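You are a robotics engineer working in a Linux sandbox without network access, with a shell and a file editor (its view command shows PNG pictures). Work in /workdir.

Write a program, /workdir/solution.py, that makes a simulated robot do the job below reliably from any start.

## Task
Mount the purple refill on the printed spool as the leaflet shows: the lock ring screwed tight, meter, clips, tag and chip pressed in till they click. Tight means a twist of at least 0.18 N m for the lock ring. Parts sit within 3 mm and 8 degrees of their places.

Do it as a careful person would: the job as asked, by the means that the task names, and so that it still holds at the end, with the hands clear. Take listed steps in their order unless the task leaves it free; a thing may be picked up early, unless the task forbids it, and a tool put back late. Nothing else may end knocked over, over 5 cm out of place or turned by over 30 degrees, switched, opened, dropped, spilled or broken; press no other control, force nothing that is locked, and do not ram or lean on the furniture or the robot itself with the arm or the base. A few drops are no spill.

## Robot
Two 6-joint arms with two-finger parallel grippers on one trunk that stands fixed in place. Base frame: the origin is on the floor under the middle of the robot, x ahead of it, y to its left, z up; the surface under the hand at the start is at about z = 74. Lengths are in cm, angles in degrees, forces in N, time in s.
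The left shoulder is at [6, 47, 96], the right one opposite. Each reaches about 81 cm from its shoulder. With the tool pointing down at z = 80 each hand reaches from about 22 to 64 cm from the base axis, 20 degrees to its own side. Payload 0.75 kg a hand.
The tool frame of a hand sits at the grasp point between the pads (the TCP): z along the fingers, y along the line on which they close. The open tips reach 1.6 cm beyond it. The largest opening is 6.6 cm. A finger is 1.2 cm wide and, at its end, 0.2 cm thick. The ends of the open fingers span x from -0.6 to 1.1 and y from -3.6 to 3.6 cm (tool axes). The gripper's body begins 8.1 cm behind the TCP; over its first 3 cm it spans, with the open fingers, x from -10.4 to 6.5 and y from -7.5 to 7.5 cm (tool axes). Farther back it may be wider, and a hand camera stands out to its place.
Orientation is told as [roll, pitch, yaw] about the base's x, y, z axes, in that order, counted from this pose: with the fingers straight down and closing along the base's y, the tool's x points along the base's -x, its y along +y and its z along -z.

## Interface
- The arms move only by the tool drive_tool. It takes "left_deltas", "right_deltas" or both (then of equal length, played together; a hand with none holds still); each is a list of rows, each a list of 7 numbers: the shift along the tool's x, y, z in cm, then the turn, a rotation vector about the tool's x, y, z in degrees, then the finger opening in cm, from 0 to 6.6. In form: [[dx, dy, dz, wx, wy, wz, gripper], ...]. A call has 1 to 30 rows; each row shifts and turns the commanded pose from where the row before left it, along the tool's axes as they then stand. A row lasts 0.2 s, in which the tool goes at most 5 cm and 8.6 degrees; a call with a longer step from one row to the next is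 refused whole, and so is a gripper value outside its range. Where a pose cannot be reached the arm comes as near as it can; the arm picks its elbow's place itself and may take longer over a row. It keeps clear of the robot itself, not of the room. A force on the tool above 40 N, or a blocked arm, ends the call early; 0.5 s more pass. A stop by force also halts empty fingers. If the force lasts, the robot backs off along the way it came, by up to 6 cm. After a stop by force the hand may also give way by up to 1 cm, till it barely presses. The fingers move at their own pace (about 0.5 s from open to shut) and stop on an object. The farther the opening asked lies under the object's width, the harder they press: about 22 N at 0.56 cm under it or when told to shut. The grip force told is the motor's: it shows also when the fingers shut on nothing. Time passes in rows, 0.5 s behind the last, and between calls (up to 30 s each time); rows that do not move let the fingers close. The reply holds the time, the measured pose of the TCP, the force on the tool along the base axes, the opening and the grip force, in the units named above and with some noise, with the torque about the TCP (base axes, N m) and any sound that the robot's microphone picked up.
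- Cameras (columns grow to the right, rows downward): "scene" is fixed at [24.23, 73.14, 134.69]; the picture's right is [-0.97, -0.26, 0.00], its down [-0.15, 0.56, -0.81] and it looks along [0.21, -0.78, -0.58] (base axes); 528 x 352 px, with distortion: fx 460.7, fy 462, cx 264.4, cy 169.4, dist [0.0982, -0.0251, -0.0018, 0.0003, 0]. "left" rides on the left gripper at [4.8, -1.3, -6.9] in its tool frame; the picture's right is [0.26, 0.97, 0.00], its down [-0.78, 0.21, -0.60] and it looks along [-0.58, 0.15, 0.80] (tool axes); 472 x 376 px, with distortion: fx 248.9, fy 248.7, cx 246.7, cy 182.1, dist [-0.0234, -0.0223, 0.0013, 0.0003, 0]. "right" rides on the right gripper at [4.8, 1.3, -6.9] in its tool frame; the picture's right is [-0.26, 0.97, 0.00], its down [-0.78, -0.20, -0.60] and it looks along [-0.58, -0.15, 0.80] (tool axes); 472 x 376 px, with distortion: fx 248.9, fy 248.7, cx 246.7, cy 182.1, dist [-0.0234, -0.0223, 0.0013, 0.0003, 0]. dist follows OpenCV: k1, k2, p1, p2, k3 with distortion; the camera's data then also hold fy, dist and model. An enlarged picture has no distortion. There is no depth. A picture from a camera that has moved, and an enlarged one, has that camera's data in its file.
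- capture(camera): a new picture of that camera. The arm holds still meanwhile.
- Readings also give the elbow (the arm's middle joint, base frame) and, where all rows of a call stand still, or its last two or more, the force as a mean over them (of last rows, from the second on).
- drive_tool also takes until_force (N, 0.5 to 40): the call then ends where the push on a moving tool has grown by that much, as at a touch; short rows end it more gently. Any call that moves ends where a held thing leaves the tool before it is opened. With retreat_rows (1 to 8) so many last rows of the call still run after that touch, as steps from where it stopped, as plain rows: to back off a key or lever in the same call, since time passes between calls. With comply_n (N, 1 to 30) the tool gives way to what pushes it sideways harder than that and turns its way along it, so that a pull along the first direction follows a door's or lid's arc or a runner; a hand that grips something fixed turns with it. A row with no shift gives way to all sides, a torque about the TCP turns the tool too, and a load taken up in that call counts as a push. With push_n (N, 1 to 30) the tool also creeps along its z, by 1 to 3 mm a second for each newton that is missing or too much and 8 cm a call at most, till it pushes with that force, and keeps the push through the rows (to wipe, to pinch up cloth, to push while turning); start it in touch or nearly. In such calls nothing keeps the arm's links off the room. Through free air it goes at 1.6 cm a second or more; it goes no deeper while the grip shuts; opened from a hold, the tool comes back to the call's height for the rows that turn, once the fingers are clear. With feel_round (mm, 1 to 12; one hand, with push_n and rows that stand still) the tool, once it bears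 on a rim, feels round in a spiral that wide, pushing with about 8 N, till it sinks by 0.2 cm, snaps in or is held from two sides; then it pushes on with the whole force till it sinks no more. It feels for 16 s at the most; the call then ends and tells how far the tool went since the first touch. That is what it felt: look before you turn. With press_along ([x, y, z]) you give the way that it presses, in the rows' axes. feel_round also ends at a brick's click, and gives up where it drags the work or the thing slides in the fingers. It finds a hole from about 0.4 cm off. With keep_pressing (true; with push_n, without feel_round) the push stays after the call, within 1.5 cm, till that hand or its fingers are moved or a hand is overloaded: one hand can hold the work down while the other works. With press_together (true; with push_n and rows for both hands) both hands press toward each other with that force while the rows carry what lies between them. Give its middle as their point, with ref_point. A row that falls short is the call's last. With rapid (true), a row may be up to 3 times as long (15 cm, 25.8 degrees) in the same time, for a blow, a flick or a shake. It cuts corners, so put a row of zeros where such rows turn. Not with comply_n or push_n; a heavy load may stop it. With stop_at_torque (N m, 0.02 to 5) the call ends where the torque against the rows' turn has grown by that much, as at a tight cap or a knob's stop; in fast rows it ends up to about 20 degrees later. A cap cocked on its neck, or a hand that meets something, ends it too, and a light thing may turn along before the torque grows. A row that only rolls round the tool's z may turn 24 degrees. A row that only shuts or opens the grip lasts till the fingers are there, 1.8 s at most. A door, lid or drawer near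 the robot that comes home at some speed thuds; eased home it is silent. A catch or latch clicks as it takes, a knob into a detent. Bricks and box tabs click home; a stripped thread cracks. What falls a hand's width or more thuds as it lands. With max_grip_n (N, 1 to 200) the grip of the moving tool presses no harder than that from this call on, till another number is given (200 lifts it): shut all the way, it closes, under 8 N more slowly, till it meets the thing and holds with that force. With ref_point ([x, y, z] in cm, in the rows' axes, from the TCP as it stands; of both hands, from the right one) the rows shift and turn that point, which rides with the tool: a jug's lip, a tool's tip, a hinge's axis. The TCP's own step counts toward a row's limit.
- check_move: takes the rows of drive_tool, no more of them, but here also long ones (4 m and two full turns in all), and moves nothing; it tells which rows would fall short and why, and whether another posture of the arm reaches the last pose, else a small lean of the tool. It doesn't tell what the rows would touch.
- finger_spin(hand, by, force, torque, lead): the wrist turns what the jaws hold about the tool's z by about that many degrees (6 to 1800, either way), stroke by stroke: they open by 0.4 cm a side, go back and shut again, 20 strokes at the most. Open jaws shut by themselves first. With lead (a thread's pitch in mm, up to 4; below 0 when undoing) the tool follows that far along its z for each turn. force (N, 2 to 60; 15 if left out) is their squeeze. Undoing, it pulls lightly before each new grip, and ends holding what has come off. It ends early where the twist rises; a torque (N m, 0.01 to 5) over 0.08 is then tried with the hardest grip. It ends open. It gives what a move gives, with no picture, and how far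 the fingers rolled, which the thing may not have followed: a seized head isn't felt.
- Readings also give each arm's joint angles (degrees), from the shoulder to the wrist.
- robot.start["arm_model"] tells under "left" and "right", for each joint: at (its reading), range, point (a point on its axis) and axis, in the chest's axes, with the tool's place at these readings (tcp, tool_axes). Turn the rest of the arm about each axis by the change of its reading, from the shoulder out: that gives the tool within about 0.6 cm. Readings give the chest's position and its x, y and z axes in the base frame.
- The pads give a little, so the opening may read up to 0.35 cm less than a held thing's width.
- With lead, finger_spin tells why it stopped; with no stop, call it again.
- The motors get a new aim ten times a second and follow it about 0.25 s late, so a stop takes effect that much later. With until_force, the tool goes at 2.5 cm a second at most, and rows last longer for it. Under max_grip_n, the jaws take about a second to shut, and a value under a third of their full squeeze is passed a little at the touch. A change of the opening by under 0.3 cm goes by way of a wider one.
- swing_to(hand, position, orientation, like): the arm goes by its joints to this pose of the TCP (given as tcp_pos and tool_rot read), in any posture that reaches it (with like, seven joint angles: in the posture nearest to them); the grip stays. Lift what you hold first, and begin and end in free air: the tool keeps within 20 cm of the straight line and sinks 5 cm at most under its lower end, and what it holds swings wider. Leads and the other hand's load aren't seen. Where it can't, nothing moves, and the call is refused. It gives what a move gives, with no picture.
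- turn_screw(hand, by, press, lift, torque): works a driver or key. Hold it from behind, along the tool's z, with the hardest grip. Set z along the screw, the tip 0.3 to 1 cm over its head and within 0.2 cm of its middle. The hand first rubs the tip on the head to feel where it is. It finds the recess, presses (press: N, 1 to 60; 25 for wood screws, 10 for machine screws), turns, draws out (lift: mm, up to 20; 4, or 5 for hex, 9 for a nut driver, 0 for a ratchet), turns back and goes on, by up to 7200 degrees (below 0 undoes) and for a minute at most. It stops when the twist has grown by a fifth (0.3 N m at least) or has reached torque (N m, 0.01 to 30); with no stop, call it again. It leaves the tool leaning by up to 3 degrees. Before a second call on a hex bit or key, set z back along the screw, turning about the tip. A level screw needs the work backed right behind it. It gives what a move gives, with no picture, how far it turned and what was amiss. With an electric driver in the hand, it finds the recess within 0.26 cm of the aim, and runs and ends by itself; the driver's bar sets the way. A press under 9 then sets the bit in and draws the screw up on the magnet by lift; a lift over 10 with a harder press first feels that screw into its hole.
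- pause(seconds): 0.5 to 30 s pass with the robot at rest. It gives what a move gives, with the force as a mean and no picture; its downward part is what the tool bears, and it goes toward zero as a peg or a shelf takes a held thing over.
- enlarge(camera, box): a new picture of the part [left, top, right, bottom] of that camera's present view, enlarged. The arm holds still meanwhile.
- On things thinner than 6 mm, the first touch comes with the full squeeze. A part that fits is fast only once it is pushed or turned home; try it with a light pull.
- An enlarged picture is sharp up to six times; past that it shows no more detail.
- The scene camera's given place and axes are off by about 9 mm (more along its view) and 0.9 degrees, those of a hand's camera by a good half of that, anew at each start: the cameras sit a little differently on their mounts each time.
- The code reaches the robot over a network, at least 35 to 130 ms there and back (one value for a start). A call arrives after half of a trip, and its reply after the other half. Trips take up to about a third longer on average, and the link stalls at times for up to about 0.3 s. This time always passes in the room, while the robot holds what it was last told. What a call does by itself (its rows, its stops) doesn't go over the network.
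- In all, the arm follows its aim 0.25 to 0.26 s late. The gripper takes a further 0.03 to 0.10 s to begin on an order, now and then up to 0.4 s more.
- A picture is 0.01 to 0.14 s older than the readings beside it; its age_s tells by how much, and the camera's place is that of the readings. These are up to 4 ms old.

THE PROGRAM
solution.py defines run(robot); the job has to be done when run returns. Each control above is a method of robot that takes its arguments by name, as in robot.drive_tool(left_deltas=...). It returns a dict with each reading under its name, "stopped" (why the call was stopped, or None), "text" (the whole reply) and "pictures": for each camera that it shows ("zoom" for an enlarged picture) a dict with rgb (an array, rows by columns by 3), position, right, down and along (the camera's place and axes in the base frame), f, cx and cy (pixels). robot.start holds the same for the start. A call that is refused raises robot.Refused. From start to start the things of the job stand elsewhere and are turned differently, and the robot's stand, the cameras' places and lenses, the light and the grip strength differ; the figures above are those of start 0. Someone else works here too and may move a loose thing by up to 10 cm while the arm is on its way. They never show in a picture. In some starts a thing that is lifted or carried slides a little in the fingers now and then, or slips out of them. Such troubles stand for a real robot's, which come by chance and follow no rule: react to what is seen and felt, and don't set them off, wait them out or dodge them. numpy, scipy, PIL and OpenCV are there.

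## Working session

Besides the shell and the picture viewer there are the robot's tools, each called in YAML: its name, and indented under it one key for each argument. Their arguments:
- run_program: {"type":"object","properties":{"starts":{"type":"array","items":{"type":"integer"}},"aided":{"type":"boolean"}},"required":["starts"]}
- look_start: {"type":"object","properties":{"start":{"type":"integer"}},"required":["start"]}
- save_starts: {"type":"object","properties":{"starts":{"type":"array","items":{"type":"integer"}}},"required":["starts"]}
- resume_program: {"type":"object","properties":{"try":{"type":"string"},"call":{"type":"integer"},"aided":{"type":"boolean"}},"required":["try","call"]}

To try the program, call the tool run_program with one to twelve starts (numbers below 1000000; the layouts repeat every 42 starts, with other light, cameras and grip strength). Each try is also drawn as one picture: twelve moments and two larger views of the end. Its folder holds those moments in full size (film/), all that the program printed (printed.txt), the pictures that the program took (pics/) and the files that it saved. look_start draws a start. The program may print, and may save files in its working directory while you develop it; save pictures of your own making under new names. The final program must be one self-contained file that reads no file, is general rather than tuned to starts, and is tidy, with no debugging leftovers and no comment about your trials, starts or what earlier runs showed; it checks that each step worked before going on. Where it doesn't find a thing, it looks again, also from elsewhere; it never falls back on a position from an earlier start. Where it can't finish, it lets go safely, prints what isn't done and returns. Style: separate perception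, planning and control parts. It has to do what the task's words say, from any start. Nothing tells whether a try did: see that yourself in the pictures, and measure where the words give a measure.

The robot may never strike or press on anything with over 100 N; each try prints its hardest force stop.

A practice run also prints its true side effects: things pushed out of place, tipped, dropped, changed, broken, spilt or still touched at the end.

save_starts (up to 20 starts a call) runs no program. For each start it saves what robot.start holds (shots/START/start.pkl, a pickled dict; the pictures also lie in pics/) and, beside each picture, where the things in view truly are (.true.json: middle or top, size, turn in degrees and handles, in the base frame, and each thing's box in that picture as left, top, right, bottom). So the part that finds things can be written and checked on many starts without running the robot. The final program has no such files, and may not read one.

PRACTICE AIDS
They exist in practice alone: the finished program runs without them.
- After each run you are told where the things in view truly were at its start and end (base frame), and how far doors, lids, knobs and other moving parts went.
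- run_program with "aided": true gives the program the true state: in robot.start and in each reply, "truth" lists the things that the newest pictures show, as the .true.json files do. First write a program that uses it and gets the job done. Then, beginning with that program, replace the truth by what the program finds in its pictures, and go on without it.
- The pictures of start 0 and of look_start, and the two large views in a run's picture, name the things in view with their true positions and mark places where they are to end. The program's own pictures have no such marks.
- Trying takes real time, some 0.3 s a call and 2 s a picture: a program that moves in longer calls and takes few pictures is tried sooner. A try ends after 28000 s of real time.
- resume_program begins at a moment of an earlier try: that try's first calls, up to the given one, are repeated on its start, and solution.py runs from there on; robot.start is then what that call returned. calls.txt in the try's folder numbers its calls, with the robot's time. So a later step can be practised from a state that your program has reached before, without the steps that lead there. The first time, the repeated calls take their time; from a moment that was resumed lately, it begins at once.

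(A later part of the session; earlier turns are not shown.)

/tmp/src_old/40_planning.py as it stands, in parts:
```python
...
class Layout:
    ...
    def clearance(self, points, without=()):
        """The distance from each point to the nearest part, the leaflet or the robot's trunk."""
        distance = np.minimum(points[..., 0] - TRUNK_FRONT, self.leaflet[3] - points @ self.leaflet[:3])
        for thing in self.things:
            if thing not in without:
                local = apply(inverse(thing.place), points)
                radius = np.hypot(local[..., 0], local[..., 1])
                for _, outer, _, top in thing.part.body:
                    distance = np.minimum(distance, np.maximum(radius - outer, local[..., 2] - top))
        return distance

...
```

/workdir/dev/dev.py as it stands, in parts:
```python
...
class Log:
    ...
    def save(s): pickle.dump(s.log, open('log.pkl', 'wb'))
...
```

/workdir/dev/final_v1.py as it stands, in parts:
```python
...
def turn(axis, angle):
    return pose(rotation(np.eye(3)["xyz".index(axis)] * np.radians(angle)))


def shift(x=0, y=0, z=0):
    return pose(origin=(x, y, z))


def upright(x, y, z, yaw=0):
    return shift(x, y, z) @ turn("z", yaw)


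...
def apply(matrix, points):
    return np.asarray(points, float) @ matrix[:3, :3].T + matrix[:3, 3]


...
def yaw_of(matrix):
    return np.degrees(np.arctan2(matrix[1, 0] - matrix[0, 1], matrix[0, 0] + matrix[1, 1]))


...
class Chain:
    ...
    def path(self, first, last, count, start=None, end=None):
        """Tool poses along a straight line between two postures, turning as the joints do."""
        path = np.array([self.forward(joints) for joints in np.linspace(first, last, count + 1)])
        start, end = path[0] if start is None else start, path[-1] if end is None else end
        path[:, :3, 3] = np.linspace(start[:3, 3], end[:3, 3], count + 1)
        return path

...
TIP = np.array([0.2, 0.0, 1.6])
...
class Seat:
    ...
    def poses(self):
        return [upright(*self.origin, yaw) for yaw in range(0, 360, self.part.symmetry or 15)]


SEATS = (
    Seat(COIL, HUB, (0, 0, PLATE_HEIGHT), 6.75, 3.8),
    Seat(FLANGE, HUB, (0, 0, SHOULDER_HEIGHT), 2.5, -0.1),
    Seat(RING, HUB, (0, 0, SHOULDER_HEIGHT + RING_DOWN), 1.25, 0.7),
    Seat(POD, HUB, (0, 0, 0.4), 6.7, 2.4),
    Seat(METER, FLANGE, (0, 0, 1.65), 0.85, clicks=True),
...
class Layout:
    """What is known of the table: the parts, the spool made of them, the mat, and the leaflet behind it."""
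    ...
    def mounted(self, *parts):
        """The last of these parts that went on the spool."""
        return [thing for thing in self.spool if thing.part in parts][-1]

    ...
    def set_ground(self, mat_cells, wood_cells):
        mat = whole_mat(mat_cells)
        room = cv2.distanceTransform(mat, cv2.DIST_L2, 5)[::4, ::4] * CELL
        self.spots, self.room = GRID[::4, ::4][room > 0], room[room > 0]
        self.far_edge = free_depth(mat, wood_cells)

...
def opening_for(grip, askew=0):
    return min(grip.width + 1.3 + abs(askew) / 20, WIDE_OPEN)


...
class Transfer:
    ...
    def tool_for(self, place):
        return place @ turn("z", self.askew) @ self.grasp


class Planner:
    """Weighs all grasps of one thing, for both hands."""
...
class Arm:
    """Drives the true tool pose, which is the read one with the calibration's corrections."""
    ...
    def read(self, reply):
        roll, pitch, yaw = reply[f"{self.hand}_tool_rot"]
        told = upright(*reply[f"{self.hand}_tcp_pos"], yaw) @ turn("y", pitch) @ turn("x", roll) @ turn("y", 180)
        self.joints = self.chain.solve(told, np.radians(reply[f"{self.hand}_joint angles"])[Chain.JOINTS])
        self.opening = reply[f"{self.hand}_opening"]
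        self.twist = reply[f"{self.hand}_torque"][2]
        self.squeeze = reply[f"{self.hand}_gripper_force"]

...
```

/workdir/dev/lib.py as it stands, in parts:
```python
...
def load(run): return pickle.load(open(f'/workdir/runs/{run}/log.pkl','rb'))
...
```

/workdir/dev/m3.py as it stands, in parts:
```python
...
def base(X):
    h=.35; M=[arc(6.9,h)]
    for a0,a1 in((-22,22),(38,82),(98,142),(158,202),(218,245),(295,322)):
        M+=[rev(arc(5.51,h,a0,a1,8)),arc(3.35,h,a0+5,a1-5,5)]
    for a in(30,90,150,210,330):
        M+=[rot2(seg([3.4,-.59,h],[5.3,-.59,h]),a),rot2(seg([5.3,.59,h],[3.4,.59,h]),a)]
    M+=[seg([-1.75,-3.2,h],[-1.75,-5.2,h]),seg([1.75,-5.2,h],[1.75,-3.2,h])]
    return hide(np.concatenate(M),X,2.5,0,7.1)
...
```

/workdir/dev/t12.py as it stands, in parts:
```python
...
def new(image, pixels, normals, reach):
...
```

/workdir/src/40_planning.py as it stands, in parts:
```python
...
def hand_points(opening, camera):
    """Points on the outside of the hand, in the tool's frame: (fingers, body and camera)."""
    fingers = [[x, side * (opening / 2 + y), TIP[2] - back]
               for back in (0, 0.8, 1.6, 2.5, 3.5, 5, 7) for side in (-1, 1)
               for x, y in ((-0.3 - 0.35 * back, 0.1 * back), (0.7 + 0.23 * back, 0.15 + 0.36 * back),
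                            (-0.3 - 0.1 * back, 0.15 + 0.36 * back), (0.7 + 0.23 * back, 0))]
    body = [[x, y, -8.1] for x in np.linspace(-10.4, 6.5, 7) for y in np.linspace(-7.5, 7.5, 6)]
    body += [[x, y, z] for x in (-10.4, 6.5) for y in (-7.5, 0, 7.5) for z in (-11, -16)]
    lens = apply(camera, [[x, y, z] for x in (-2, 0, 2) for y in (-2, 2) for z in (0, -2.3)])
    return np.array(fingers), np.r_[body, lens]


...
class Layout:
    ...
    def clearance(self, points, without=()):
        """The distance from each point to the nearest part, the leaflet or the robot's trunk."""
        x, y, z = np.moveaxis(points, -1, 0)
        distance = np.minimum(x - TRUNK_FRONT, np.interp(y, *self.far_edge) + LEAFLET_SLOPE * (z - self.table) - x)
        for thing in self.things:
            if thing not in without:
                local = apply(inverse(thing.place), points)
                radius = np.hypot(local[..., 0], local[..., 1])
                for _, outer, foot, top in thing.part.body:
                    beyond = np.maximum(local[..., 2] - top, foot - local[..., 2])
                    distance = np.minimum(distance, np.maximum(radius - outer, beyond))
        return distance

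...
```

```bash
cd /workdir && cat > /tmp/geo.py <<'E'
import json, numpy as np
j=json.load(open('runs/049_start41/pics/575_zoom.json'))
Rc=np.array([j['right'],j['down'],j['along']]).T
Rm=np.array([[0.26,0.97,0],[-0.78,0.21,-0.60],[-0.58,0.15,0.80]]).T
u,s,vt=np.linalg.svd(Rm); Rm=u@vt
Rt=Rc@Rm.T; tcp=np.array(j['position'])-Rt@np.array([4.8,-1.3,-6.9])
print('tcp',tcp.round(2)); print(Rt.round(2))
def ray(px,py,z):
    d=Rc@np.array([(px-j['cx'])/j['f'],(py-j['cy'])/j['f'],1]); p=np.array(j['position']); return p+d*(z-p[2])/d[2]
from PIL import Image
print(Image.open('runs/049_start41/pics/575_zoom.png').size)
sc=472/320
c=ray((812-640)*sc,(128)*376/255,75.2); print('clip top (read frame)',c.round(2))
for (px,py) in [(645,112),(700,142),(745,185),(780,245)]:
    print('flange rim',ray((px-640)*sc,py*376/255,79.5).round(2))
pts=np.array([ray((px-640)*sc,py*376/255,79.5)[:2] for (px,py) in [(645,137),(690,160),(730,195),(765,240)]])
for o in (6.6,2.5):
  for s in (-1,1):
    tip=tcp+Rt@np.array([0.2,s*o/2,1.6]); tip2=c+Rt@np.array([0,s*o/2,0])
    print(o,s,tip.round(2),'over clip:',tip2.round(2), 'dist from spool axis', np.hypot(*(tip2[:2]-[37.7,26.3])).round(2))
E
python3 /tmp/geo.py; grep -n "PLATE_RADIUS" solution.py | head -3; python3 - <<'E'
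from PIL import Image
Image.open('/workdir/runs/049_start41/pics/575_zoom.png').resize((944,752)).save('/tmp/a.png')
E
```

```text
tcp [35.14 36.45 82.91]
[[-0.68  0.74  0.  ]
 [ 0.74  0.68 -0.02]
 [-0.02 -0.01 -1.  ]]
(472, 376)
clip top (read frame) [35.59 36.37 75.2 ]
flange rim [32.47 34.98 79.5 ]
flange rim [33.38 35.44 79.5 ]
flange rim [34.46 35.64 79.5 ]
flange rim [35.85 35.48 79.5 ]
6.6 -1 [32.59 34.32 81.34] over clip: [33.16 34.14 75.24] dist from spool axis 9.06
6.6 1 [37.44 38.79 81.26] over clip: [38.02 38.61 75.16] dist from spool axis 12.31
2.5 -1 [34.09 35.71 81.32] over clip: [34.67 35.52 75.22] dist from spool axis 9.71
2.5 1 [35.93 37.4  81.29] over clip: [36.51 37.22 75.18] dist from spool axis 10.98
188:PLATE_RADIUS, PLATE_HEIGHT = 6.97, 0.35
506:    z, edges = PLATE_HEIGHT, [arc(PLATE_RADIUS, PLATE_HEIGHT, count=90)]
593:           ((0, PLATE_RADIUS, 0, PLATE_HEIGHT), (1.9, 2.53, 0, SHOULDER_HEIGHT), (2.0, 2.2, 0, HUB_HEIGHT)),
```

```bash
cd /workdir && ls src; cat dev/res1.py | head -60; echo ------; cat dev/dev.py | head -120
```

```text
00_head.py
10_geometry.py
15_constants.py
20_edges.py
25_models.py
27_finding.py
30_calibration.py
40_planning.py
50_arm.py
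70_handling.py
80_job.py
def run(robot):
    def body(robot):
        global JOB, BASE
        BASE = 516; JOB = J = undump('/workdir/runs/035_start49/st_495.pkl', robot)
        for a in J.arms: a.read(robot.start)
        J.arms[0].aim = J.arms[0].joints.copy(); J.arms[0].grip = 0
        [t for t in J.layout.loose if t.part is METER][0].fallen = True; J.layout.doubt_all()
        st = Job.steps; Job.steps = lambda s: list(st(s))[7:8]; J.run()
    dev_run(robot, body)
------


# ---------------------------------------------------------------- dev helpers
import pickle, time, sys, traceback, os, functools
np.set_printoptions(precision=2, suppress=True, linewidth=190)
NAMES = {'hub':'spool hub', 'coil':'refill coil', 'flange':'spool flange', 'pod':'desiccant pod', 'lock ring':'lock ring',
         'meter':'humidity meter', 'clip':'filament clip', 'tag':'material tag', 'chip':'colour chip', 'tipped pod':'desiccant pod ', 'flipped meter':'humidity meter '}
PARTS = {NAMES[p.name]: p for p in (HUB, COIL, FLANGE, RING, POD, METER, CLIP, TAG, CHIP, TIPPED_POD, FLIPPED_METER)}
REC = []; ROBOT = None; NOTES = None; JOB = None; BASE = 0
def note(*a):
    if NOTES: print(f'#{ROBOT.n()}', *a, file=NOTES)
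class Log:
    def __init__(s, robot):
        s.r = robot; s.start = robot.start; s.Refused = robot.Refused; s.log = [('start', {}, robot.start)]; s.last = robot.start; s.seen = robot.start.get('truth', []); s.t = 0
    def __getattr__(s, name):
        def call(**k):
            r = getattr(s.r, name)(**k); c = dict(r); s.t = r.get('time_s', s.t)
            if 'time_s' in r: s.last = r
            if r.get('pictures'):
                c['pictures'] = {a: dict(p, rgb=cv2.imencode('.jpg', p['rgb'], [cv2.IMWRITE_JPEG_QUALITY, 30])[1]) for a, p in r['pictures'].items()}
                s.seen = r.get('truth', [])
                if JOB: c['corrections'] = [a.corrections for a in JOB.arms]
            s.log.append((name, k, c))
            extra = [l for l in r.get('text', '').split('\n') if l and (not l.startswith(('time_s', 'left_', 'right_', 'chest', 'taken', 'truth')) and 'times; it has' not in l and 'joints allow' not in l or 'out of reach' in l)]
            if name == 'drive_tool' and JOB:
                for h in JOB.hands.values():
                    if h.held and r[h.arm.hand + '_gripper_force'] < 12: note('   slack', r[h.arm.hand + '_gripper_force'], r[h.arm.hand + '_opening'])
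            if extra and not (name == 'check_move' and 'short' not in r['text']): note('   !!', name, str(extra)[:330])
            return r
        return call
    def save(s): pickle.dump(s.log, open('log.pkl', 'wb'))
    def n(s): return len(s.log) - 1 + BASE
def fmt(T):
    U = T if T[2, 2] > 0 else T @ turn('y', 180)
    return '(%.2f %.2f %.2f y%.1f l%.1f)' % (*T[:3, 3], yaw_of(U), lean_of(U))
def err(a, b):
    d = difference(a, b); return np.r_[d[:3], np.degrees(d[3:])]
def overlay(p, model, X, sc=1.2):
    im = cv2.resize(p.rgb.astype(np.uint8)[..., ::-1].copy(), None, fx=sc, fy=sc, interpolation=cv2.INTER_CUBIC)
    if model:
      for j, (c, _, px, _) in enumerate(edges_in_view(p, model, inverse(p.camera) @ X)):
        for u in px: cv2.circle(im, tuple(int(v) for v in ((u + .5) * sc - .5) * 16), 14, [(0, 0, 255), (0, 255, 255), (255, 255, 0), (255, 0, 255)][j % 4], -1, cv2.LINE_AA, 4)
    return im
def truth_layout(T):
    L = Layout(); todo = L.spool + L.loose
    for t in T:
        if t['name'] in PARTS:
            th = [x for x in todo if x.part is PARTS[t['name']] and x.place is None][0]; th.place = upright(*t['centre'][:2], 74, t['yaw'] + 15 * (t['name'] == 'lock ring'))
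    px, py = ([t['centre'][:2] for t in T if t['name'] == 'blue pulley'] + [(45, 45)])[0]
    L.set_ground((GRID[..., 0] > px - 18) & (GRID[..., 0] < px + 21) & (GRID[..., 1] > py - 60) & (GRID[..., 1] < py - 2), GRID[..., 0] < px + 24); return L
def dump(obj, name):
    class P(pickle.Pickler):
        def persistent_id(s, o):
            if isinstance(o, Part): return ('part', o.name)
            if isinstance(o, Grip): return ('grip', [(p.name, p.grips.index(o)) for p in PARTS.values() if o in p.grips][0])
            if isinstance(o, Seat): return ('seat', SEATS.index(o))
            if isinstance(o, Log): return ('robot',)
            if type(o).__name__ in ('Arm', 'Hand', 'Layout', 'Thing', 'Chain', 'Calibration', 'Job', 'Scout'):
                k = id(o)
                if k not in s.ids: s.ids[k] = o; s.todo.append(o)
                return ('obj', type(o).__name__, k)
    with open(name, 'wb') as f:
        p = P(f); p.ids = {}; p.todo = []; p.dump(obj)
        while p.todo:
            o = p.todo.pop(); p.dump((id(o), o.__dict__))
def undump(name, robot):
    objs = {}
    class U(pickle.Unpickler):
        def persistent_load(s, k):
            if k[0] == 'part': return PARTS[NAMES[k[1]]]
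            if k[0] == 'grip': return PARTS[NAMES[k[1][0]]].grips[k[1][1]]
            if k[0] == 'seat': return SEATS[k[1]]
            if k[0] == 'robot': return robot
            if k[2] not in objs: objs[k[2]] = object.__new__(globals()[k[1]])
            return objs[k[2]]
    with open(name, 'rb') as f:
        u = U(f); obj = u.load()
        try:
            while 1:
                k, d = u.load(); objs[k].__dict__.update(d)
        except EOFError: pass
    return obj
def vs_truth(part, X):
    T = [t for t in ROBOT.seen if t['name'] == NAMES.get(part.name, '').strip()]
    if not T: return ''
    c = apply(X, [0, 0, part.height / 2]); t = min(T, key=lambda t: np.hypot(*(c[:2] - t['centre'][:2])))
    dy = wrap(yaw_of(X) - t['yaw'] - 15 * (part is RING), part.symmetry) if part.symmetry else 0
    return 'T[%.2f %.2f %.2f y%.0f tilt%s]' % (*(c[:2] - t['centre'][:2]), X[2, 3] - t['foot_top_z'][0], dy, t['tilt'])
def install():
    g = globals(); rf = refine
    def refine_(picture, shape, guess, spread, *a):
        f = rf(picture, shape, guess, spread, *a); fr = sys._getframe(1)
        if fr.f_code.co_name in ('find_held', 'find_fallen'): return f
        while fr.f_code.co_name in ('find_upright', 'find_free', 'find_fallen', 'recognise', 'w', 'refine_either_way', '<genexpr>', 'beats_look_alike'): fr = fr.f_back
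        who = fr.f_code.co_name
        REC.append((ROBOT.n(), who, shape.name, guess, spread, a, picture.in_the_way, picture.fingers, picture.camera, f.place, f.support, f.coverage))
        note(' ', who, shape.name, 's%.2f c%.2f' % (f.support, f.coverage), fmt(f.place), err(f.place, guess) if who in ('check_hold', 'follow', 'check_seat') else '', vs_truth(shape, f.place))
        cv2.imwrite(f'o/{ROBOT.n():04d}_{who}_{shape.name.split()[-1]}.jpg', overlay(picture, shape, f.place), [cv2.IMWRITE_JPEG_QUALITY, 85]); return f
    g['refine'] = refine_
    fh = find_held
    def find_held_(picture, part, tool, hold):
        f = fh(picture, part, tool, hold)
        REC.append((ROBOT.n(), 'check_hold', part.name, tool, hold, (), [], picture.fingers, picture.camera, f.place, f.support, f.coverage))
        note('  check_hold', part.name, 's%.2f c%.2f' % (f.support, f.coverage), fmt(f.place), err(f.place, tool @ hold), vs_truth(part, f.place), 'open %.2f' % picture.opening)
        cv2.imwrite(f'o/{ROBOT.n():04d}_check_hold_{part.name.split()[-1]}.jpg', overlay(picture, part, f.place), [cv2.IMWRITE_JPEG_QUALITY, 85]); return f
    g['find_held'] = find_held_
    def hook(cls, name, before=None, after=None):
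        fn = getattr(cls, name)
        @functools.wraps(fn)
        def w(s, *a, **k):
            if before: note(name, before(s, *a, **k))
            r = fn(s, *a, **k)
            if after: note(' ', name, after(s, r, *a, **k))
            return r
        setattr(cls, name, w)
    F = lambda h: np.array(ROBOT.last[h.arm.hand + '_ft_force'])
    hook(Hand, 'take', lambda s, th, tr: f'{th.part.name} {s.arm.hand} final={tr.final} w={tr.grip.width} askew={tr.askew} from {fmt(th.place @ tr.grasp)} to {fmt(tr.goal @ tr.grasp)} t={ROBOT.t:.0f}')
    hook(Hand, 'descend', None, lambda s, r, goal, pt, *a: apply(s.arm.tool, pt) - apply(goal, pt))
    hook(Hand, 'grab', None, lambda s, r, th, tr: 'opening %.2f/%.2f' % (s.arm.opening, tr.grip.width))
    hook(Hand, 'lower', None, lambda s, r, base, p, h: f'{h:.2f} -> {s.off_seat(base, p)[1]:.2f} {err(s.held.place, base.place @ p)[[0, 1, 3, 4, 5]]} F{F(s)}')
```

```bash
cd /workdir && cat > solution.py <<'E'
def run(robot):
    print(robot.start["text"])
    for cam in ("scene", "left"):
        robot.capture(camera=cam)
    r = robot.enlarge(camera="scene", box=[230, 150, 430, 283])
    print(robot.pause(seconds=0.5)["text"])
E
```

```text
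(no output)
```

resume_program:
  try: "049_start41"
  call: 526

```text
start 41: the program ran to its end; ended at 710 s after 4 calls; force stops 0; side effects: none; picture: runs/050_start41/film.png
truly, at the start (base frame, cm): spool hub middle [47.5, 22.1, 77.5], turned 89.0 degrees; refill coil middle [49.9, 36.9, 76.1], turned 93.0 degrees; spool flange middle [57.4, -3.2, 74.6], turned 85.0 degrees; desiccant pod middle [54.9, 9.8, 76.8], turned -102.0 degrees; lock ring middle [39.0, 2.3, 74.6], turned -121.0 degrees; humidity meter middle [64.1, 23.5, 74.8], turned 168.0 degrees; filament clip middle [37.8, 32.7, 74.6], turned 161.0 degrees; filament clip middle [35.7, 36.9, 74.6], turned -138.0 degrees; material tag middle [37.1, -8.7, 74.6], turned -148.0 degrees; colour chip middle [34.5, 14.2, 74.6], turned 160.0 degrees; blue pulley middle [47.0, 48.0, 74.8], turned 90.0 degrees; brown mailer right inner wall middle [42.3, 57.9, 74.1], turned to -0.0 degrees (shut 90.0, open 0.0); brown mailer right wall top middle [42.3, 61.2, 74.1], turned to -0.0 degrees (shut 90.0, open 0.0); leaflet middle [80.2, 15.2, 87.3], turned -96.0 degrees; brown mailer right outer wall middle [42.3, 64.6, 74.1], turned to -0.0 degrees (shut 90.0, open 0.0); folded blue t-shirt middle [65.0, -29.8, 77.1], turned -89.0 degrees
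truly, at the end (base frame, cm): spool hub middle [36.8, 29.3, 77.5], turned 140.0 degrees; refill coil middle [36.8, 29.2, 76.5], turned 114.0 degrees; spool flange middle [36.8, 29.3, 79.2], turned 140.0 degrees; lock ring middle [36.8, 29.3, 80.4], turned -63.0 degrees; humidity meter middle [36.8, 29.3, 81.2], turned 140.0 degrees; filament clip middle [40.3, 38.1, 74.6], turned 163.0 degrees; filament clip middle [35.8, 37.4, 74.6], turned -126.0 degrees; material tag middle [37.1, -8.7, 74.6], turned -148.0 degrees; colour chip middle [34.5, 14.2, 74.6], turned 160.0 degrees; blue pulley middle [47.0, 48.0, 74.8], turned 90.0 degrees; brown mailer right inner wall middle [42.3, 57.9, 74.1], turned to -0.0 degrees (shut 90.0, open 0.0); brown mailer right lid wing middle [58.6, 66.6, 74.1], turned to 0.0 degrees (shut 90.0, open 0.0); folded blue t-shirt middle [65.0, -29.8, 77.1], turned -89.0 degrees
truly, parts that move: brown mailer right inner wall turns from 90 (shut) to 0 (open) degrees: -0 at the start, -0 to -0 on the way, -0 at the end; brown mailer right wall top turns from 90 (shut) to 0 (open) degrees: -0 at the start, -0 to -0 on the way, -0 at the end; brown mailer right outer wall turns from 90 (shut) to 0 (open) degrees: -0 at the start, -0 to -0 on the way, -0 at the end; brown mailer right back ear turns from 90 (shut) to 0 (open) degrees: 0 at the start, 0 to 0 on the way, 0 at the end; brown mailer right front ear turns from 90 (shut) to 0 (open) degrees: -0 at the start, -0 to -0 on the way, -0 at the end; brown mailer right lid wing turns from 90 (shut) to 0 (open) degrees: 0 at the start, 0 to 0 on the way, 0 at the end
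time_s: 708.2
left_tcp_pos: [36.24, 37.29, 82.57]
left_tool_rot: [-0.3, -11.3, -35.4]
left_ft_force: [2.6, -0.7, -0.6]
left_torque: [0.04, 0.13, -0.05]
left_opening: 2.48
left_gripper_force: 0.1
left_joint angles: [15.2, 5.8, 0.0, 134.6, 8.3, 29.5, -27.1]
left_elbow: [14.6, 44.71, 125.29]
right_tcp_pos: [28.21, -38.35, 100.46]
right_tool_rot: [0.0, -2.9, 24.7]
right_ft_force: [-0.6, 0.4, 0.8]
right_torque: [-0.01, 0.03, 0.02]
right_opening: 6.6
right_gripper_force: 0.0
right_joint angles: [21.1, -23.8, 0.0, 124.3, 0.2, 76.7, -3.6]
right_elbow: [-0.2, -49.4, 125.79]
left joints allow a turn about the tool's z of: [150.0, -200.0]
chest position: [-0.0, 0.0, 96.02]
chest axes: [[1.0, 0.0, 0.0], [0.0, 1.0, 0.0], [0.0, 0.0, 1.0]]
time_s: 709.5
left_tcp_pos: [36.2, 37.32, 82.54]
left_tool_rot: [-0.3, -11.3, -35.2]
left_ft_force: [4.2, -1.6, -1.0]
left_mean force: [2.97, -0.9, -1.01]
left_torque: [0.01, 0.07, -0.04]
left_opening: 2.48
left_gripper_force: 0.1
left_joint angles: [15.2, 5.7, 0.0, 134.7, 8.4, 29.3, -27.0]
left_elbow: [14.6, 44.71, 125.29]
right_tcp_pos: [28.21, -38.35, 100.46]
right_tool_rot: [0.0, -2.9, 24.7]
right_ft_force: [-0.1, 0.2, -0.5]
right_mean force: [0.12, 0.22, 0.11]
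right_torque: [-0.03, 0.03, 0.02]
right_opening: 6.6
right_gripper_force: 0.2
right_joint angles: [21.1, -23.8, 0.0, 124.3, 0.2, 76.7, -3.6]
right_elbow: [-0.2, -49.4, 125.79]
chest position: [-0.0, 0.0, 96.02]
chest axes: [[1.0, 0.0, 0.0], [0.0, 1.0, 0.0], [0.0, 0.0, 1.0]]
```

```bash
cd /workdir && cp dev/final_v1.py solution.py && ls runs | tail -2 && ls runs/050*/pics
```

```text
049_start41
050_start41
578_scene.json
578_scene.png
579_left.json
579_left.png
580_zoom.json
580_zoom.png
```

```bash
cd /workdir && python3 - <<'E'
from PIL import Image
a=Image.open('runs/050_start41/pics/580_zoom.png').convert('RGB'); b=Image.open('runs/050_start41/pics/579_left.png').convert('RGB')
a=a.resize((int(a.width*752/a.height),752)); b=b.resize((944,752))
im=Image.new('RGB',(a.width+b.width,752)); im.paste(a,(0,0)); im.paste(b,(a.width,0)); im.resize((im.width*3//4,im.height*3//4)).save('/tmp/a.png')
E
sed -n 180,200p solution.py; sed -n 572,680p solution.py; grep -n "\.body" solution.py
```

```text
# The least step in colour that counts as an edge, and the share of a shape's edges that
# a picture has to bear out to tell a part, to confirm that it is there, and to correct its pose.
EDGE_STRENGTH = 3.0
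SURE, TELLING, CONFIRMING, USABLE = 0.8, 0.72, 0.6, 0.45
# The share of a shape's edges that has to be in view to tell a part.
IN_VIEW = 0.55

PLATE_RADIUS, PLATE_HEIGHT = 6.97, 0.35
HUB_HEIGHT, SHOULDER_HEIGHT = 7.1, 4.6
# How far over the flange's foot the lock ring stands when it is screwed down.
RING_DOWN = 1.25

# From shoulder to wrist with the arm stretched.
FULL_SPAN = 60.58
# The table's height, and what bounds the hands before and behind; the leaflet leans back.
TABLE, TRUNK_FRONT = 74.0, 14.0
NEAREST_LEAFLET, LEAFLET_SLOPE = 57.0, 0.36


# ======================================================================
def flipped_meter_edges(eye):
    rim = np.r_[far_side(arc(2.25, 0.85), eye), near_side(arc(2.24, 0.05), eye)]
    return [(black, rim), (any_colour, arc(1.85, 1.7))]


def against_anything(part):
    """The part's shape for any light and background: its edges may step either way."""
    return replace(part, edges=lambda eye: [(any_colour, edge) for _, edge in part.edges(eye)])


def fingertips(opening):
    """The inner edges of both fingertips, about the middle between them."""
    y = opening / 2
    edge = np.r_[line([-1.2, -y - 0.19, -2], [-0.5, -y, 0], 20), line([-0.5, -y, 0], [0.5, -y, 0], 20)]
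    return Part("fingers", fixed_edges((dark, np.r_[edge, flipped(edge * [1, -1, 1, 1, -1, 1])])))


ANY_WAY, ALONG, ACROSS = tuple(range(0, 360, 15)), (0, 180), (90, 270)
PLATE_MARK = Mark(pale, PLATE_HEIGHT, 6.3, 7.7, 0.2)

HUB = Part("hub", hub_edges(),
           ((0, PLATE_RADIUS, 0, PLATE_HEIGHT), (1.9, 2.53, 0, SHOULDER_HEIGHT), (2.0, 2.2, 0, HUB_HEIGHT)),
           360, PLATE_MARK, (Grip(tuple(h for h in ANY_WAY if abs(wrap(h - 90, 180)) > 35), 4.45, 5.4),))
COIL = Part("coil", coil_edges, ((2.7, 5.8, 0, 4.2),), 0, Mark(violet, 4.13, 4.3, 2.0, 0.45),
            (Grip(ANY_WAY, 3.1, 3.2, 4.25, 33), Grip(ANY_WAY, 3.1, 3.2, -4.25, 33)))
FLANGE = Part("flange", fixed_edges((pale, np.r_[plate_edges(), arc(2.87, 1.09, 15, 345),
                                                 flipped(arc(2.345, 1.09, 15, 345))])),
              ((2.35, PLATE_RADIUS, 0, PLATE_HEIGHT), (2.35, 2.87, 0, 1.15)),
              360, PLATE_MARK, (Grip(tuple(h for h in ANY_WAY if abs(wrap(h, 180)) > 35), 5.75, 0.5),))
RING = Part("lock ring", fixed_edges((warm, np.r_[lobed_edge(1.17), flipped(arc(2.31, 1.12))])),
            ((2.3, 2.85, 0, 1.2),), 30, Mark(warm, 1.15, 2.6, 1.0, 0.4), (Grip(ANY_WAY[::2], 5.9, 0.4),))
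POD = Part("pod", pod_edges, ((0, 1.85, 0, 5.7),), 0, Mark(pale, 5.6, 1.2, 2.5, 0.35), (Grip(ANY_WAY, 3.7, 4.6),))
POD_AXIS = shift(z=1.85) @ turn("y", 90)
TIPPED_POD = Part("tipped pod", tipped_pod_edges, ((0, 3.0, 0, 3.7),), 180, Mark(pale, 1.85, 0.9, 4.2, 0.35),
                  (Grip(ALONG, 3.7, 1.0), Grip(ACROSS, 5.7, 1.4)))
METER = Part("meter", meter_edges, ((0, 2.25, 0, 1.7),), 180, Mark(pale, 1.7, 0.45, 1.85, 0.4),
             (Grip(ANY_WAY, 4.5, 1.15),))
FLIPPED_METER = Part("flipped meter", flipped_meter_edges, ((0, 2.25, 0, 0.85), (0, 1.85, 0, 1.7)), 0,
                     Mark(black, 1.7, 1.1, 3.3, 0.3), (Grip(ANY_WAY[::3], 4.5, 0.2),))
CLIP = Part("clip", block_edges(green, green, 0.595, 0.99, 1.27, 0), ((0, 1.1, 0, 1.3),), 180,
            Mark(green, 1.2, 0.45, 2.0, 0.21), (Grip(ALONG, 2.0, 0.5), Grip(ACROSS, 1.2, 0.5)))
TAG = Part("tag", block_edges(pale, any_colour, 1.3, 0.7, 1.21, 0.1), ((0, 1.4, 0, 1.2),), 180,
           Mark(pale, 1.2, 0.45, 2.0, 0.45), (Grip(ALONG, 1.4, 0.6), Grip(ACROSS, 2.6, 0.6)))
CHIP = Part("chip", block_edges(violet, violet, 0.7, 0.7, 1.19, 0.08), ((0, 0.9, 0, 1.2),), 90,
            Mark(violet, 1.2, 0.35, 2.0, 0.35), (Grip(ALONG + ACROSS, 1.4, 0.6),))
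LOOK_ALIKE = {HUB: FLANGE, FLANGE: HUB, METER: TAG, TAG: METER, FLIPPED_METER: METER}
# A fallen part may lie in another shape. It is set right by letting go of it in one of these poses:
# the pod on either end, the meter just over the table and past upright, so that it topples face up.
FALLEN_SHAPES = ((POD, TIPPED_POD), (METER, FLIPPED_METER))
RIGHTING = {TIPPED_POD: [shift(z=POD.height / 2) @ turn("y", end) @ inverse(POD_AXIS) for end in (0, 180)],
            FLIPPED_METER: [shift(z=4.3) @ turn("y", 98) @ turn("z", yaw) for yaw in ANY_WAY[::3]]}
LOOK_ON_SPOOL = {COIL: replace(COIL, body=(*COIL.body, (0, 2.4, 0, HUB_HEIGHT - PLATE_HEIGHT))),
                 FLANGE: replace(FLANGE, edges=fixed_edges((pale, plate_edges())),
                                 body=(FLANGE.body[0], (0, 2.95, 0, 2.5))),
                 POD: replace(POD, edges=fixed_edges((pale, arc(1.745, 5.7))))}


@dataclass(frozen=True, eq=False)
class Seat:
    """Where a part belongs on another. It meets that one `entry` over the seat and is let go `end` over it."""
    part: Part
    base: Part
    origin: tuple
    entry: float
    end: float = 0.0
    clicks: bool = False

    def poses(self):
        return [upright(*self.origin, yaw) for yaw in range(0, 360, self.part.symmetry or 15)]


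SEATS = (
    Seat(COIL, HUB, (0, 0, PLATE_HEIGHT), 6.75, 3.8),
    Seat(FLANGE, HUB, (0, 0, SHOULDER_HEIGHT), 2.5, -0.1),
    Seat(RING, HUB, (0, 0, SHOULDER_HEIGHT + RING_DOWN), 1.25, 0.7),
    Seat(POD, HUB, (0, 0, 0.4), 6.7, 2.4),
    Seat(METER, FLANGE, (0, 0, 1.65), 0.85, clicks=True),
    Seat(CLIP, FLANGE, (6.29, 0, 0.39), 0.53, clicks=True),
    Seat(CLIP, FLANGE, (-6.29, 0, 0.39), 0.53, clicks=True),
    Seat(TAG, FLANGE, (0, -4.57, 0.42), 0.4, clicks=True),
    Seat(CHIP, FLANGE, (0, 4.59, 0.42), 0.4, clicks=True),
)


@dataclass(eq=False)
class Thing:
    part: Part
    place: np.ndarray = None     # where it was last seen
    level: float = 0.0           # how far over the table its foot is
    sure: bool = False           # whether it can be taken to be still there
    fallen: bool = False         # whether it has fallen, so that it may lie tipped, askew or on other things

    @property
    def shapes(self):
        return next((shapes for shapes in FALLEN_SHAPES if self.fallen and self.part in shapes), (self.part,))

    @property
    def look(self):
        """The part's shape, without what the spool covers or shades of it."""
        return LOOK_ON_SPOOL.get(self.part, self.part) if self.level else self.part

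    @property
    def middle(self):
        return apply(self.place, [0, 0, self.part.height / 2])


# ======================================================================
# Perception: finding the parts and the mat.
# ======================================================================
286:        self.in_the_way = [(inverse(thing.place) @ self.camera, thing.part.body) for thing in things]
353:        keep = picture.holds(pixels) & ~picture.hides(points) & ~behind_body(eye, edge[:, :3], shape.body[1:], -0.08)
498:        return max(tube[1] for tube in self.body)
502:        return max(tube[3] for tube in self.body)
623:LOOK_ON_SPOOL = {COIL: replace(COIL, body=(*COIL.body, (0, 2.4, 0, HUB_HEIGHT - PLATE_HEIGHT))),
625:                                 body=(FLANGE.body[0], (0, 2.95, 0, 2.5))),
986:                for _, outer, foot, top in thing.part.body:
```

View /tmp/a.png

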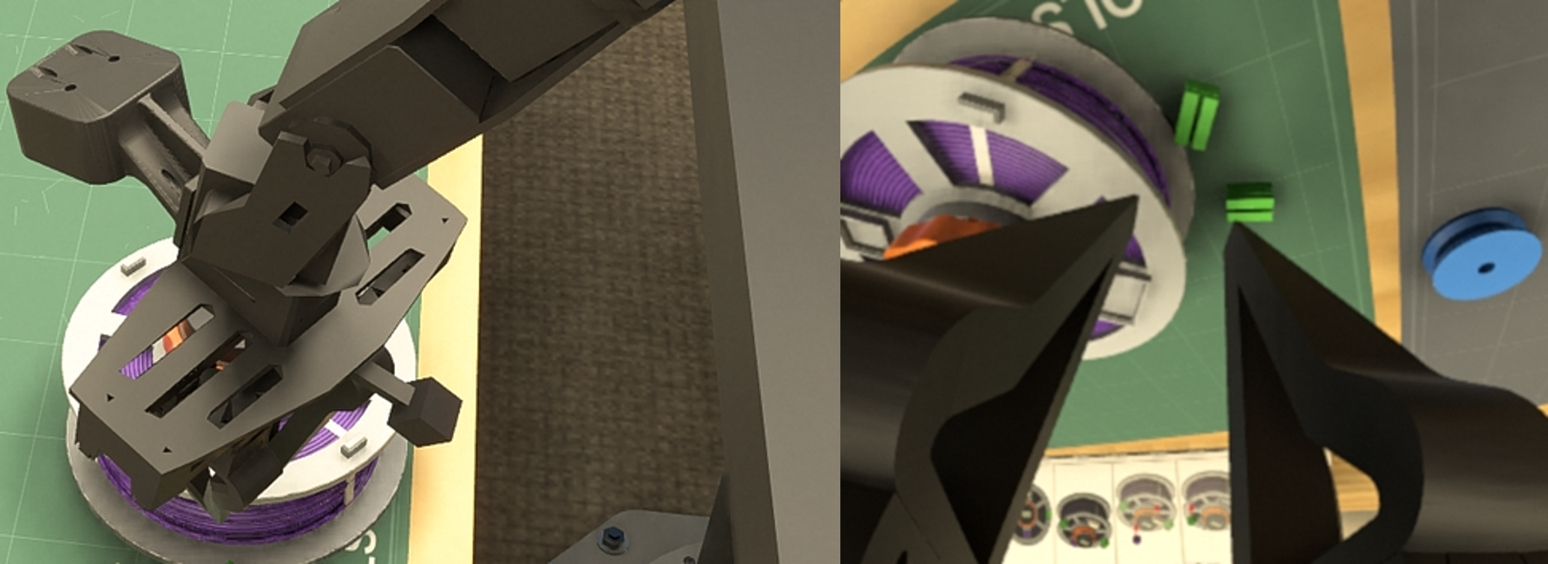

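```bash
cd /workdir && ls shots | head -50 | tr '\n' ' '; nproc; cat > /tmp/near.py <<'E'
import sys, pickle, numpy as np, importlib.util
def load(path):
    spec=importlib.util.spec_from_file_location('S',path); S=importlib.util.module_from_spec(spec); sys.modules['S']=S; spec.loader.exec_module(S); return S
class R:
    def __init__(s,st): s.start=st
def scene(S, spool, smalls, px=47, py=48):
    L=S.Layout(); L.hub.place=S.upright(*spool[:2],74,spool[2]); L.hub.sure=True
    for seat in S.SEATS[:5]:
        th=[t for t in L.loose if t.part is seat.part][0]; base=L.mounted(seat.base)
        th.place=base.place@seat.poses()[0]; th.level=th.place[2,3]-74; th.sure=True; L.loose.remove(th); L.spool.append(th)
    for th,(x,y,yaw) in zip(L.loose,smalls):
        th.place=S.upright(x,y,74,yaw); th.sure=True
    G=S.GRID; L.set_ground((G[...,0]>px-18)&(G[...,0]<px+21)&(G[...,1]>py-60)&(G[...,1]<py-2), G[...,0]<px+24)
    L.reserved={L.hub:L.hub.place[:2,3]}
    return L
def true_room(S,L,tr,th):
    o=S.opening_for(tr.grip,tr.askew); T=tr.tool_for(th.place)
    pts=np.array([[x,side*(o/2+y),S.TIP[2]-b] for b in np.arange(0,7,0.1) for side in(-1,1) for x,y in((-0.3-0.35*b,0.1*b),(0.7+0.23*b,0.15+0.36*b),(-0.3-0.1*b,0.15+0.36*b),(0.7+0.23*b,0),(0.2,0.15+0.36*b))])
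    P=S.apply(T,pts); low=P[P[:,2]<74+4.6+0.35]
    return (np.hypot(*(low[:,:2]-L.hub.place[:2,3]).T)-6.97).min()
def plan(S,L,arms,th):
    seat=[s for s in S.SEATS if s.part is th.part][0]; base=L.mounted(seat.base)
    goals=[S.shift(z=seat.end)@base.place@p for p in seat.poses()]
    return S.Planner(L,arms,th).plan(goals,seat.entry-seat.end+3,26)
if __name__=='__main__':
    S=load(sys.argv[1]); st=pickle.load(open('shots/0/start.pkl','rb')); arms=[S.Arm(R(st),h) for h in S.HANDS]
    for name,sp in(('first',(36.8,29.3,140)),):
        L=scene(S,sp,[(35.8,37.4,-126),(40.3,38.1,163),(37.1,-8.7,-148),(34.5,14.2,160)])
        for th in L.loose[:2]:
            tr=plan(S,L,arms,th)
            if tr is None: print('none'); continue
            T=tr.tool_for(th.place); print(tr.arm.hand,tr.final,tr.grip.width,tr.askew,T[:3,2].round(2),'heading',round(S.yaw_of(T@S.turn('y',180))),'true room %.2f'%true_room(S,L,tr,th))
E
python3 /tmp/near.py dev/final_v1.py
```

```text
0 1 10 11 12 13 14 15 16 17 18 19 2 3 4 5 6 7 8 9 2
left True 2.0 0.0 [-0.1  -0.14 -0.98] heading -126 true room -1.08
left True 2.0 0.0 [ 0. -0. -1.] heading -17 true room -0.87
```

```bash
cd /workdir && cat src/*.py | cmp - dev/final_v1.py && echo src_is_v1; cp -r src dev/src_v1; python3 - <<'E'
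import re
p='src/40_planning.py'; s=open(p).read()
old='''        """The distance from each point to the nearest part, the leaflet or the robot's trunk."""'''
new='''        """The distance from each point to the nearest part, the leaflet or the robot's trunk.
        Hands come from above, so all that lies under a part counts to it."""'''
assert old in s; s=s.replace(old,new)
old='''                for _, outer, foot, top in thing.part.body:
                    beyond = np.maximum(local[..., 2] - top, foot - local[..., 2])
                    distance = np.minimum(distance, np.maximum(radius - outer, beyond))
'''
new='''                for _, outer, _, top in thing.part.body:
                    distance = np.minimum(distance, np.maximum(radius - outer, local[..., 2] - top))
'''
assert old in s; s=s.replace(old,new)
old="for back in (0, 0.8, 1.6, 2.5, 3.5, 5, 7)"; new="for back in (0, 0.8, 1.6, 2.5, 3.4, 4.2, 5.4, 7)"
assert old in s; s=s.replace(old,new)
open(p,'w').write(s)
E
cat src/*.py > /tmp/v2.py; python3 /tmp/near.py /tmp/v2.py
cat > /tmp/near2.py <<'E'
import sys; sys.path.insert(0,'/tmp')
from near import *
import time
S=load(sys.argv[1]); st=pickle.load(open('shots/0/start.pkl','rb')); arms=[S.Arm(R(st),h) for h in S.HANDS]
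rng=np.random.default_rng(1); N=int(sys.argv[2])
for d in (1.2,1.7,2.3,3.0,4.0):
    none=0; rooms=[]; t=time.time(); relays=0; bad=[]
    for i in range(N):
        while 1:
            sp=(rng.uniform(37,50),rng.uniform(12,34),rng.uniform(-180,180))
            b=rng.uniform(0,2*np.pi); p=np.array(sp[:2])+(6.97+d)*np.array([np.cos(b),np.sin(b)])
            if np.hypot(sp[0]-6,sp[1]-47)<52 and p[0]>28: break
        far=[(30,-5,0),(36,-8,0),(42,-8,0),(48,-8,0)]; k=rng.integers(1,4); far[k]=(*p,rng.uniform(-180,180))
        L=scene(S,sp,far); th=L.loose[k]; tr=plan(S,L,arms,th)
        if tr is None: none+=1; bad.append((th.part.name,np.round(sp[:2]).tolist(),np.round(far[k]).tolist())); continue
        rooms.append(true_room(S,L,tr,th)); relays+=not tr.final
    rooms=np.array(rooms); print(d,'none',none,'of',N,'relays',relays,'room<0:',(rooms<0).sum(),'room<-.3:',(rooms<-.3).sum(),'min %.2f'%rooms.min(),'%.1fs'%((time.time()-t)/N),bad[:4],flush=True)
E
(timeout 400 python3 /tmp/near2.py dev/final_v1.py 40 > /tmp/n1.txt 2>&1 &) ; timeout 400 python3 /tmp/near2.py /tmp/v2.py 40 > /tmp/n2.txt 2>&1; sleep 2; echo v1; cat /tmp/n1.txt; echo v2; cat /tmp/n2.txt
```

```text
src_is_v1
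left False 2.0 28 [-0.04 -0.31 -0.95] heading 82 true room 0.31
left True 1.2 0.0 [-0. -0. -1.] heading -107 true room 0.49
v1
1.2 none 0 of 40 relays 4 room<0: 38 room<-.3: 38 min -1.31 0.3s []
1.7 none 0 of 40 relays 7 room<0: 39 room<-.3: 31 min -1.35 0.4s []
2.3 none 0 of 40 relays 1 room<0: 35 room<-.3: 30 min -1.33 0.1s []
3.0 none 0 of 40 relays 1 room<0: 20 room<-.3: 11 min -1.31 0.1s []
4.0 none 0 of 40 relays 0 room<0: 0 room<-.3: 0 min 0.25 0.0s []
v2
1.2 none 2 of 40 relays 21 room<0: 0 room<-.3: 0 min 0.03 1.1s [('clip', [49.0, 21.0], [57.0, 23.0, 62.0]), ('tag', [47.0, 18.0], [55.0, 16.0, 14.0])]
1.7 none 1 of 40 relays 11 room<0: 0 room<-.3: 0 min 0.03 0.6s [('tag', [45.0, 18.0], [53.0, 15.0, 31.0])]
2.3 none 1 of 40 relays 3 room<0: 0 room<-.3: 0 min 0.01 0.1s [('tag', [45.0, 20.0], [53.0, 15.0, 130.0])]
3.0 none 1 of 40 relays 4 room<0: 0 room<-.3: 0 min 0.21 0.2s [('chip', [48.0, 18.0], [57.0, 14.0, -164.0])]
4.0 none 0 of 40 relays 0 room<0: 0 room<-.3: 0 min 0.25 0.0s []
```

```bash
cd /workdir && cat dev/p2.py; cat dev/p2.sh; cat dev/truths.py | head -40; cat dev/mk.sh; ls shots/0 shots/0/pics
```

```text
"""runs the real Job logic with the hands replaced by teleports"""
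import lib
from lib import *
from truths import truths
import builtins
TT=truths(); S=pickle.load(open('/workdir/shots/0/start.pkl','rb'))
def make(seed):
    rng=np.random.default_rng(seed); ok=[s for s in sorted(TT) if any(t['name']=='blue pulley' for t in TT[s])]; T=TT[ok[rng.integers(len(ok))]]
    L=truth_layout(T); px,py=[t['centre'][:2] for t in T if t['name']=='blue pulley'][0]
    mat=(GRID[...,0]>px-17.3)&(GRID[...,0]<px+20)&(GRID[...,1]>py-58.5)&(GRID[...,1]<py-5.5); L.set_ground(mat,GRID[...,0]<px+rng.uniform(20,27))
    for th in rng.choice(L.things,3,replace=False):
        for _ in range(500):
            r=th.part.radius; far=rng.random()<.6
            p=np.array([rng.uniform(px+(8 if far else -17.3+r),px+17-r*.7),rng.uniform(py-58.5+r,py-5.5-r)])
            if np.hypot(p[0]-6,abs(p[1])-47)<73.5 and all(np.hypot(*(p-o.place[:2,3]))>r+o.part.radius+2.5 for o in L.things if o is not th):
                th.place=upright(*p,74,rng.uniform(0,360)); break
    return L
say=[]
def take(s,th,tr):
    say.append('%s:%s%.0f%s%s'%(th.part.name[-4:],tr.arm.hand[0].upper(),lean_of(tr.tool_for(th.place)@turn('y',180)),'a%d'%tr.askew if tr.askew else '','' if tr.final and th.part is not HUB else '>(%d,%d)'%tuple(tr.goal[:2,3])))
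    if choose_view(s.layout,s.arm,th,outward(s.arm,th.middle)) is None: say.append('NOVIEW')
    s.th=th
def put(s,place): s.th.place=place
def confirm(s,hand,th,seat,base,p):
    th.place=base.place@p; s.layout.loose.remove(th); s.layout.spool.append(th)
def survey(s,*a):
    for t in s.layout.things: t.sure=True
Hand.take=take; Hand.put_down=put; Hand.mount=lambda *a:None; Hand.park=lambda s:None; Job.confirm=confirm; Job.survey=survey; Arm.can_reach=lambda *a:True
Job.tighten=lambda s:s.layout.move(s.layout.hub,s.layout.hub.place@turn('z',np.random.uniform(0,360)))
def sim(L):
    J=Job(Fake(S)); J.layout=J.scout.layout=L
    for h in J.hands.values(): h.layout=L
    try:
        for name,step,args in list(J.steps())[1:]: step(*args)
    except Trouble as e: say.append('FAIL '+str(e)+' '.join(fmt(t.place) for t in L.things if t.part.name in str(e)))
    return J
if __name__=='__main__':
  for seed in eval(sys.argv[1]):
    say.clear(); t0=time.time(); np.random.seed(seed); sim(make(seed))
    print(seed,' '.join(say),'%.0fs'%(time.time()-t0),flush=True)
(OMP_NUM_THREADS=1 timeout 570 python p2.py "range($1,$2,2)" > /tmp/a.txt & OMP_NUM_THREADS=1 timeout 570 python p2.py "range($1+1,$2,2)" > /tmp/b.txt; wait); cat /tmp/a.txt /tmp/b.txt | wc -lw;  cat /tmp/a.txt /tmp/b.txt | grep -E "FAIL|NOVIEW"
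from lib import *
import json
def truths():
    out={}
    for d in sorted(glob.glob('/workdir/shots/*')):
        T={}
        for f in glob.glob(d+'/pics/*.true.json'):
            j=json.load(open(f)); j=j if isinstance(j,list) else j.get('things',j)
            for t in j: T[t['name'],tuple(np.round(t.get('centre',[0]),0))]=t
        out[int(os.path.basename(d).lstrip('start'))]=list(T.values())
    for d in sorted(glob.glob('/workdir/runs/0[23]*_start*')):
        s=int(d.split('start')[-1])
        if s not in out and os.path.exists(d+'/log.pkl'):
            st=load(os.path.basename(d))[0][2]
            if 'truth' in st: out[s]=st['truth']
    return out
if __name__=='__main__':
  for s,T in sorted(truths().items()):
    r=[(min(np.hypot(t['centre'][0]-6,abs(t['centre'][1])-47),999),t['name'].split()[-1],t['centre'][:2]) for t in T if t['name'] in PARTS]
    print(s,[t['centre'][:2] for t in T if t['name']=='blue pulley'],len(r),' '.join('%.0f %s%s'%x for x in sorted(r)[::-1][:3]),'maxx',max(x[2][0] for x in r))
#!/bin/bash
cd /workdir/dev; cat "$@" > ../solution.py
shots/0:
pics
start.pkl

shots/0/pics:
000_left.json
000_left.png
000_left.true.json
000_right.json
000_right.png
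000_right.true.json
000_scene.json
000_scene.png
000_scene.true.json
```

save_starts:
  starts: [20,21,22,23,24,25,26,27,28,29,30,31,32,33,34,35,36,37,38,39]

```text
shots/20: start.pkl, pics/000_scene.true.json, pics/000_right.true.json, pics/000_left.true.json
shots/21: start.pkl, pics/000_scene.true.json, pics/000_right.true.json, pics/000_left.true.json
shots/22: start.pkl, pics/000_scene.true.json, pics/000_right.true.json, pics/000_left.true.json
shots/23: start.pkl, pics/000_scene.true.json, pics/000_right.true.json, pics/000_left.true.json
shots/24: start.pkl, pics/000_scene.true.json, pics/000_right.true.json, pics/000_left.true.json
shots/25: start.pkl, pics/000_scene.true.json, pics/000_right.true.json, pics/000_left.true.json
shots/26: start.pkl, pics/000_scene.true.json, pics/000_right.true.json, pics/000_left.true.json
shots/27: start.pkl, pics/000_scene.true.json, pics/000_right.true.json, pics/000_left.true.json
shots/28: start.pkl, pics/000_scene.true.json, pics/000_right.true.json, pics/000_left.true.json
shots/29: start.pkl, pics/000_scene.true.json, pics/000_right.true.json, pics/000_left.true.json
shots/30: start.pkl, pics/000_scene.true.json, pics/000_right.true.json, pics/000_left.true.json
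shots/31: start.pkl, pics/000_scene.true.json, pics/000_right.true.json, pics/000_left.true.json
shots/32: start.pkl, pics/000_scene.true.json, pics/000_right.true.json, pics/000_left.true.json
shots/33: start.pkl, pics/000_scene.true.json, pics/000_right.true.json, pics/000_left.true.json
shots/34: start.pkl, pics/000_scene.true.json, pics/000_right.true.json, pics/000_left.true.json
shots/35: start.pkl, pics/000_scene.true.json, pics/000_right.true.json, pics/000_left.true.json
shots/36: start.pkl, pics/000_scene.true.json, pics/000_right.true.json, pics/000_left.true.json
shots/37: start.pkl, pics/000_scene.true.json, pics/000_right.true.json, pics/000_left.true.json
shots/38: start.pkl, pics/000_scene.true.json, pics/000_right.true.json, pics/000_left.true.json
shots/39: start.pkl, pics/000_scene.true.json, pics/000_right.true.json, pics/000_left.true.json
```

save_starts:
  starts: [40,41]

```text
shots/40: start.pkl, pics/000_scene.true.json, pics/000_right.true.json, pics/000_left.true.json
shots/41: start.pkl, pics/000_scene.true.json, pics/000_right.true.json, pics/000_left.true.json
```

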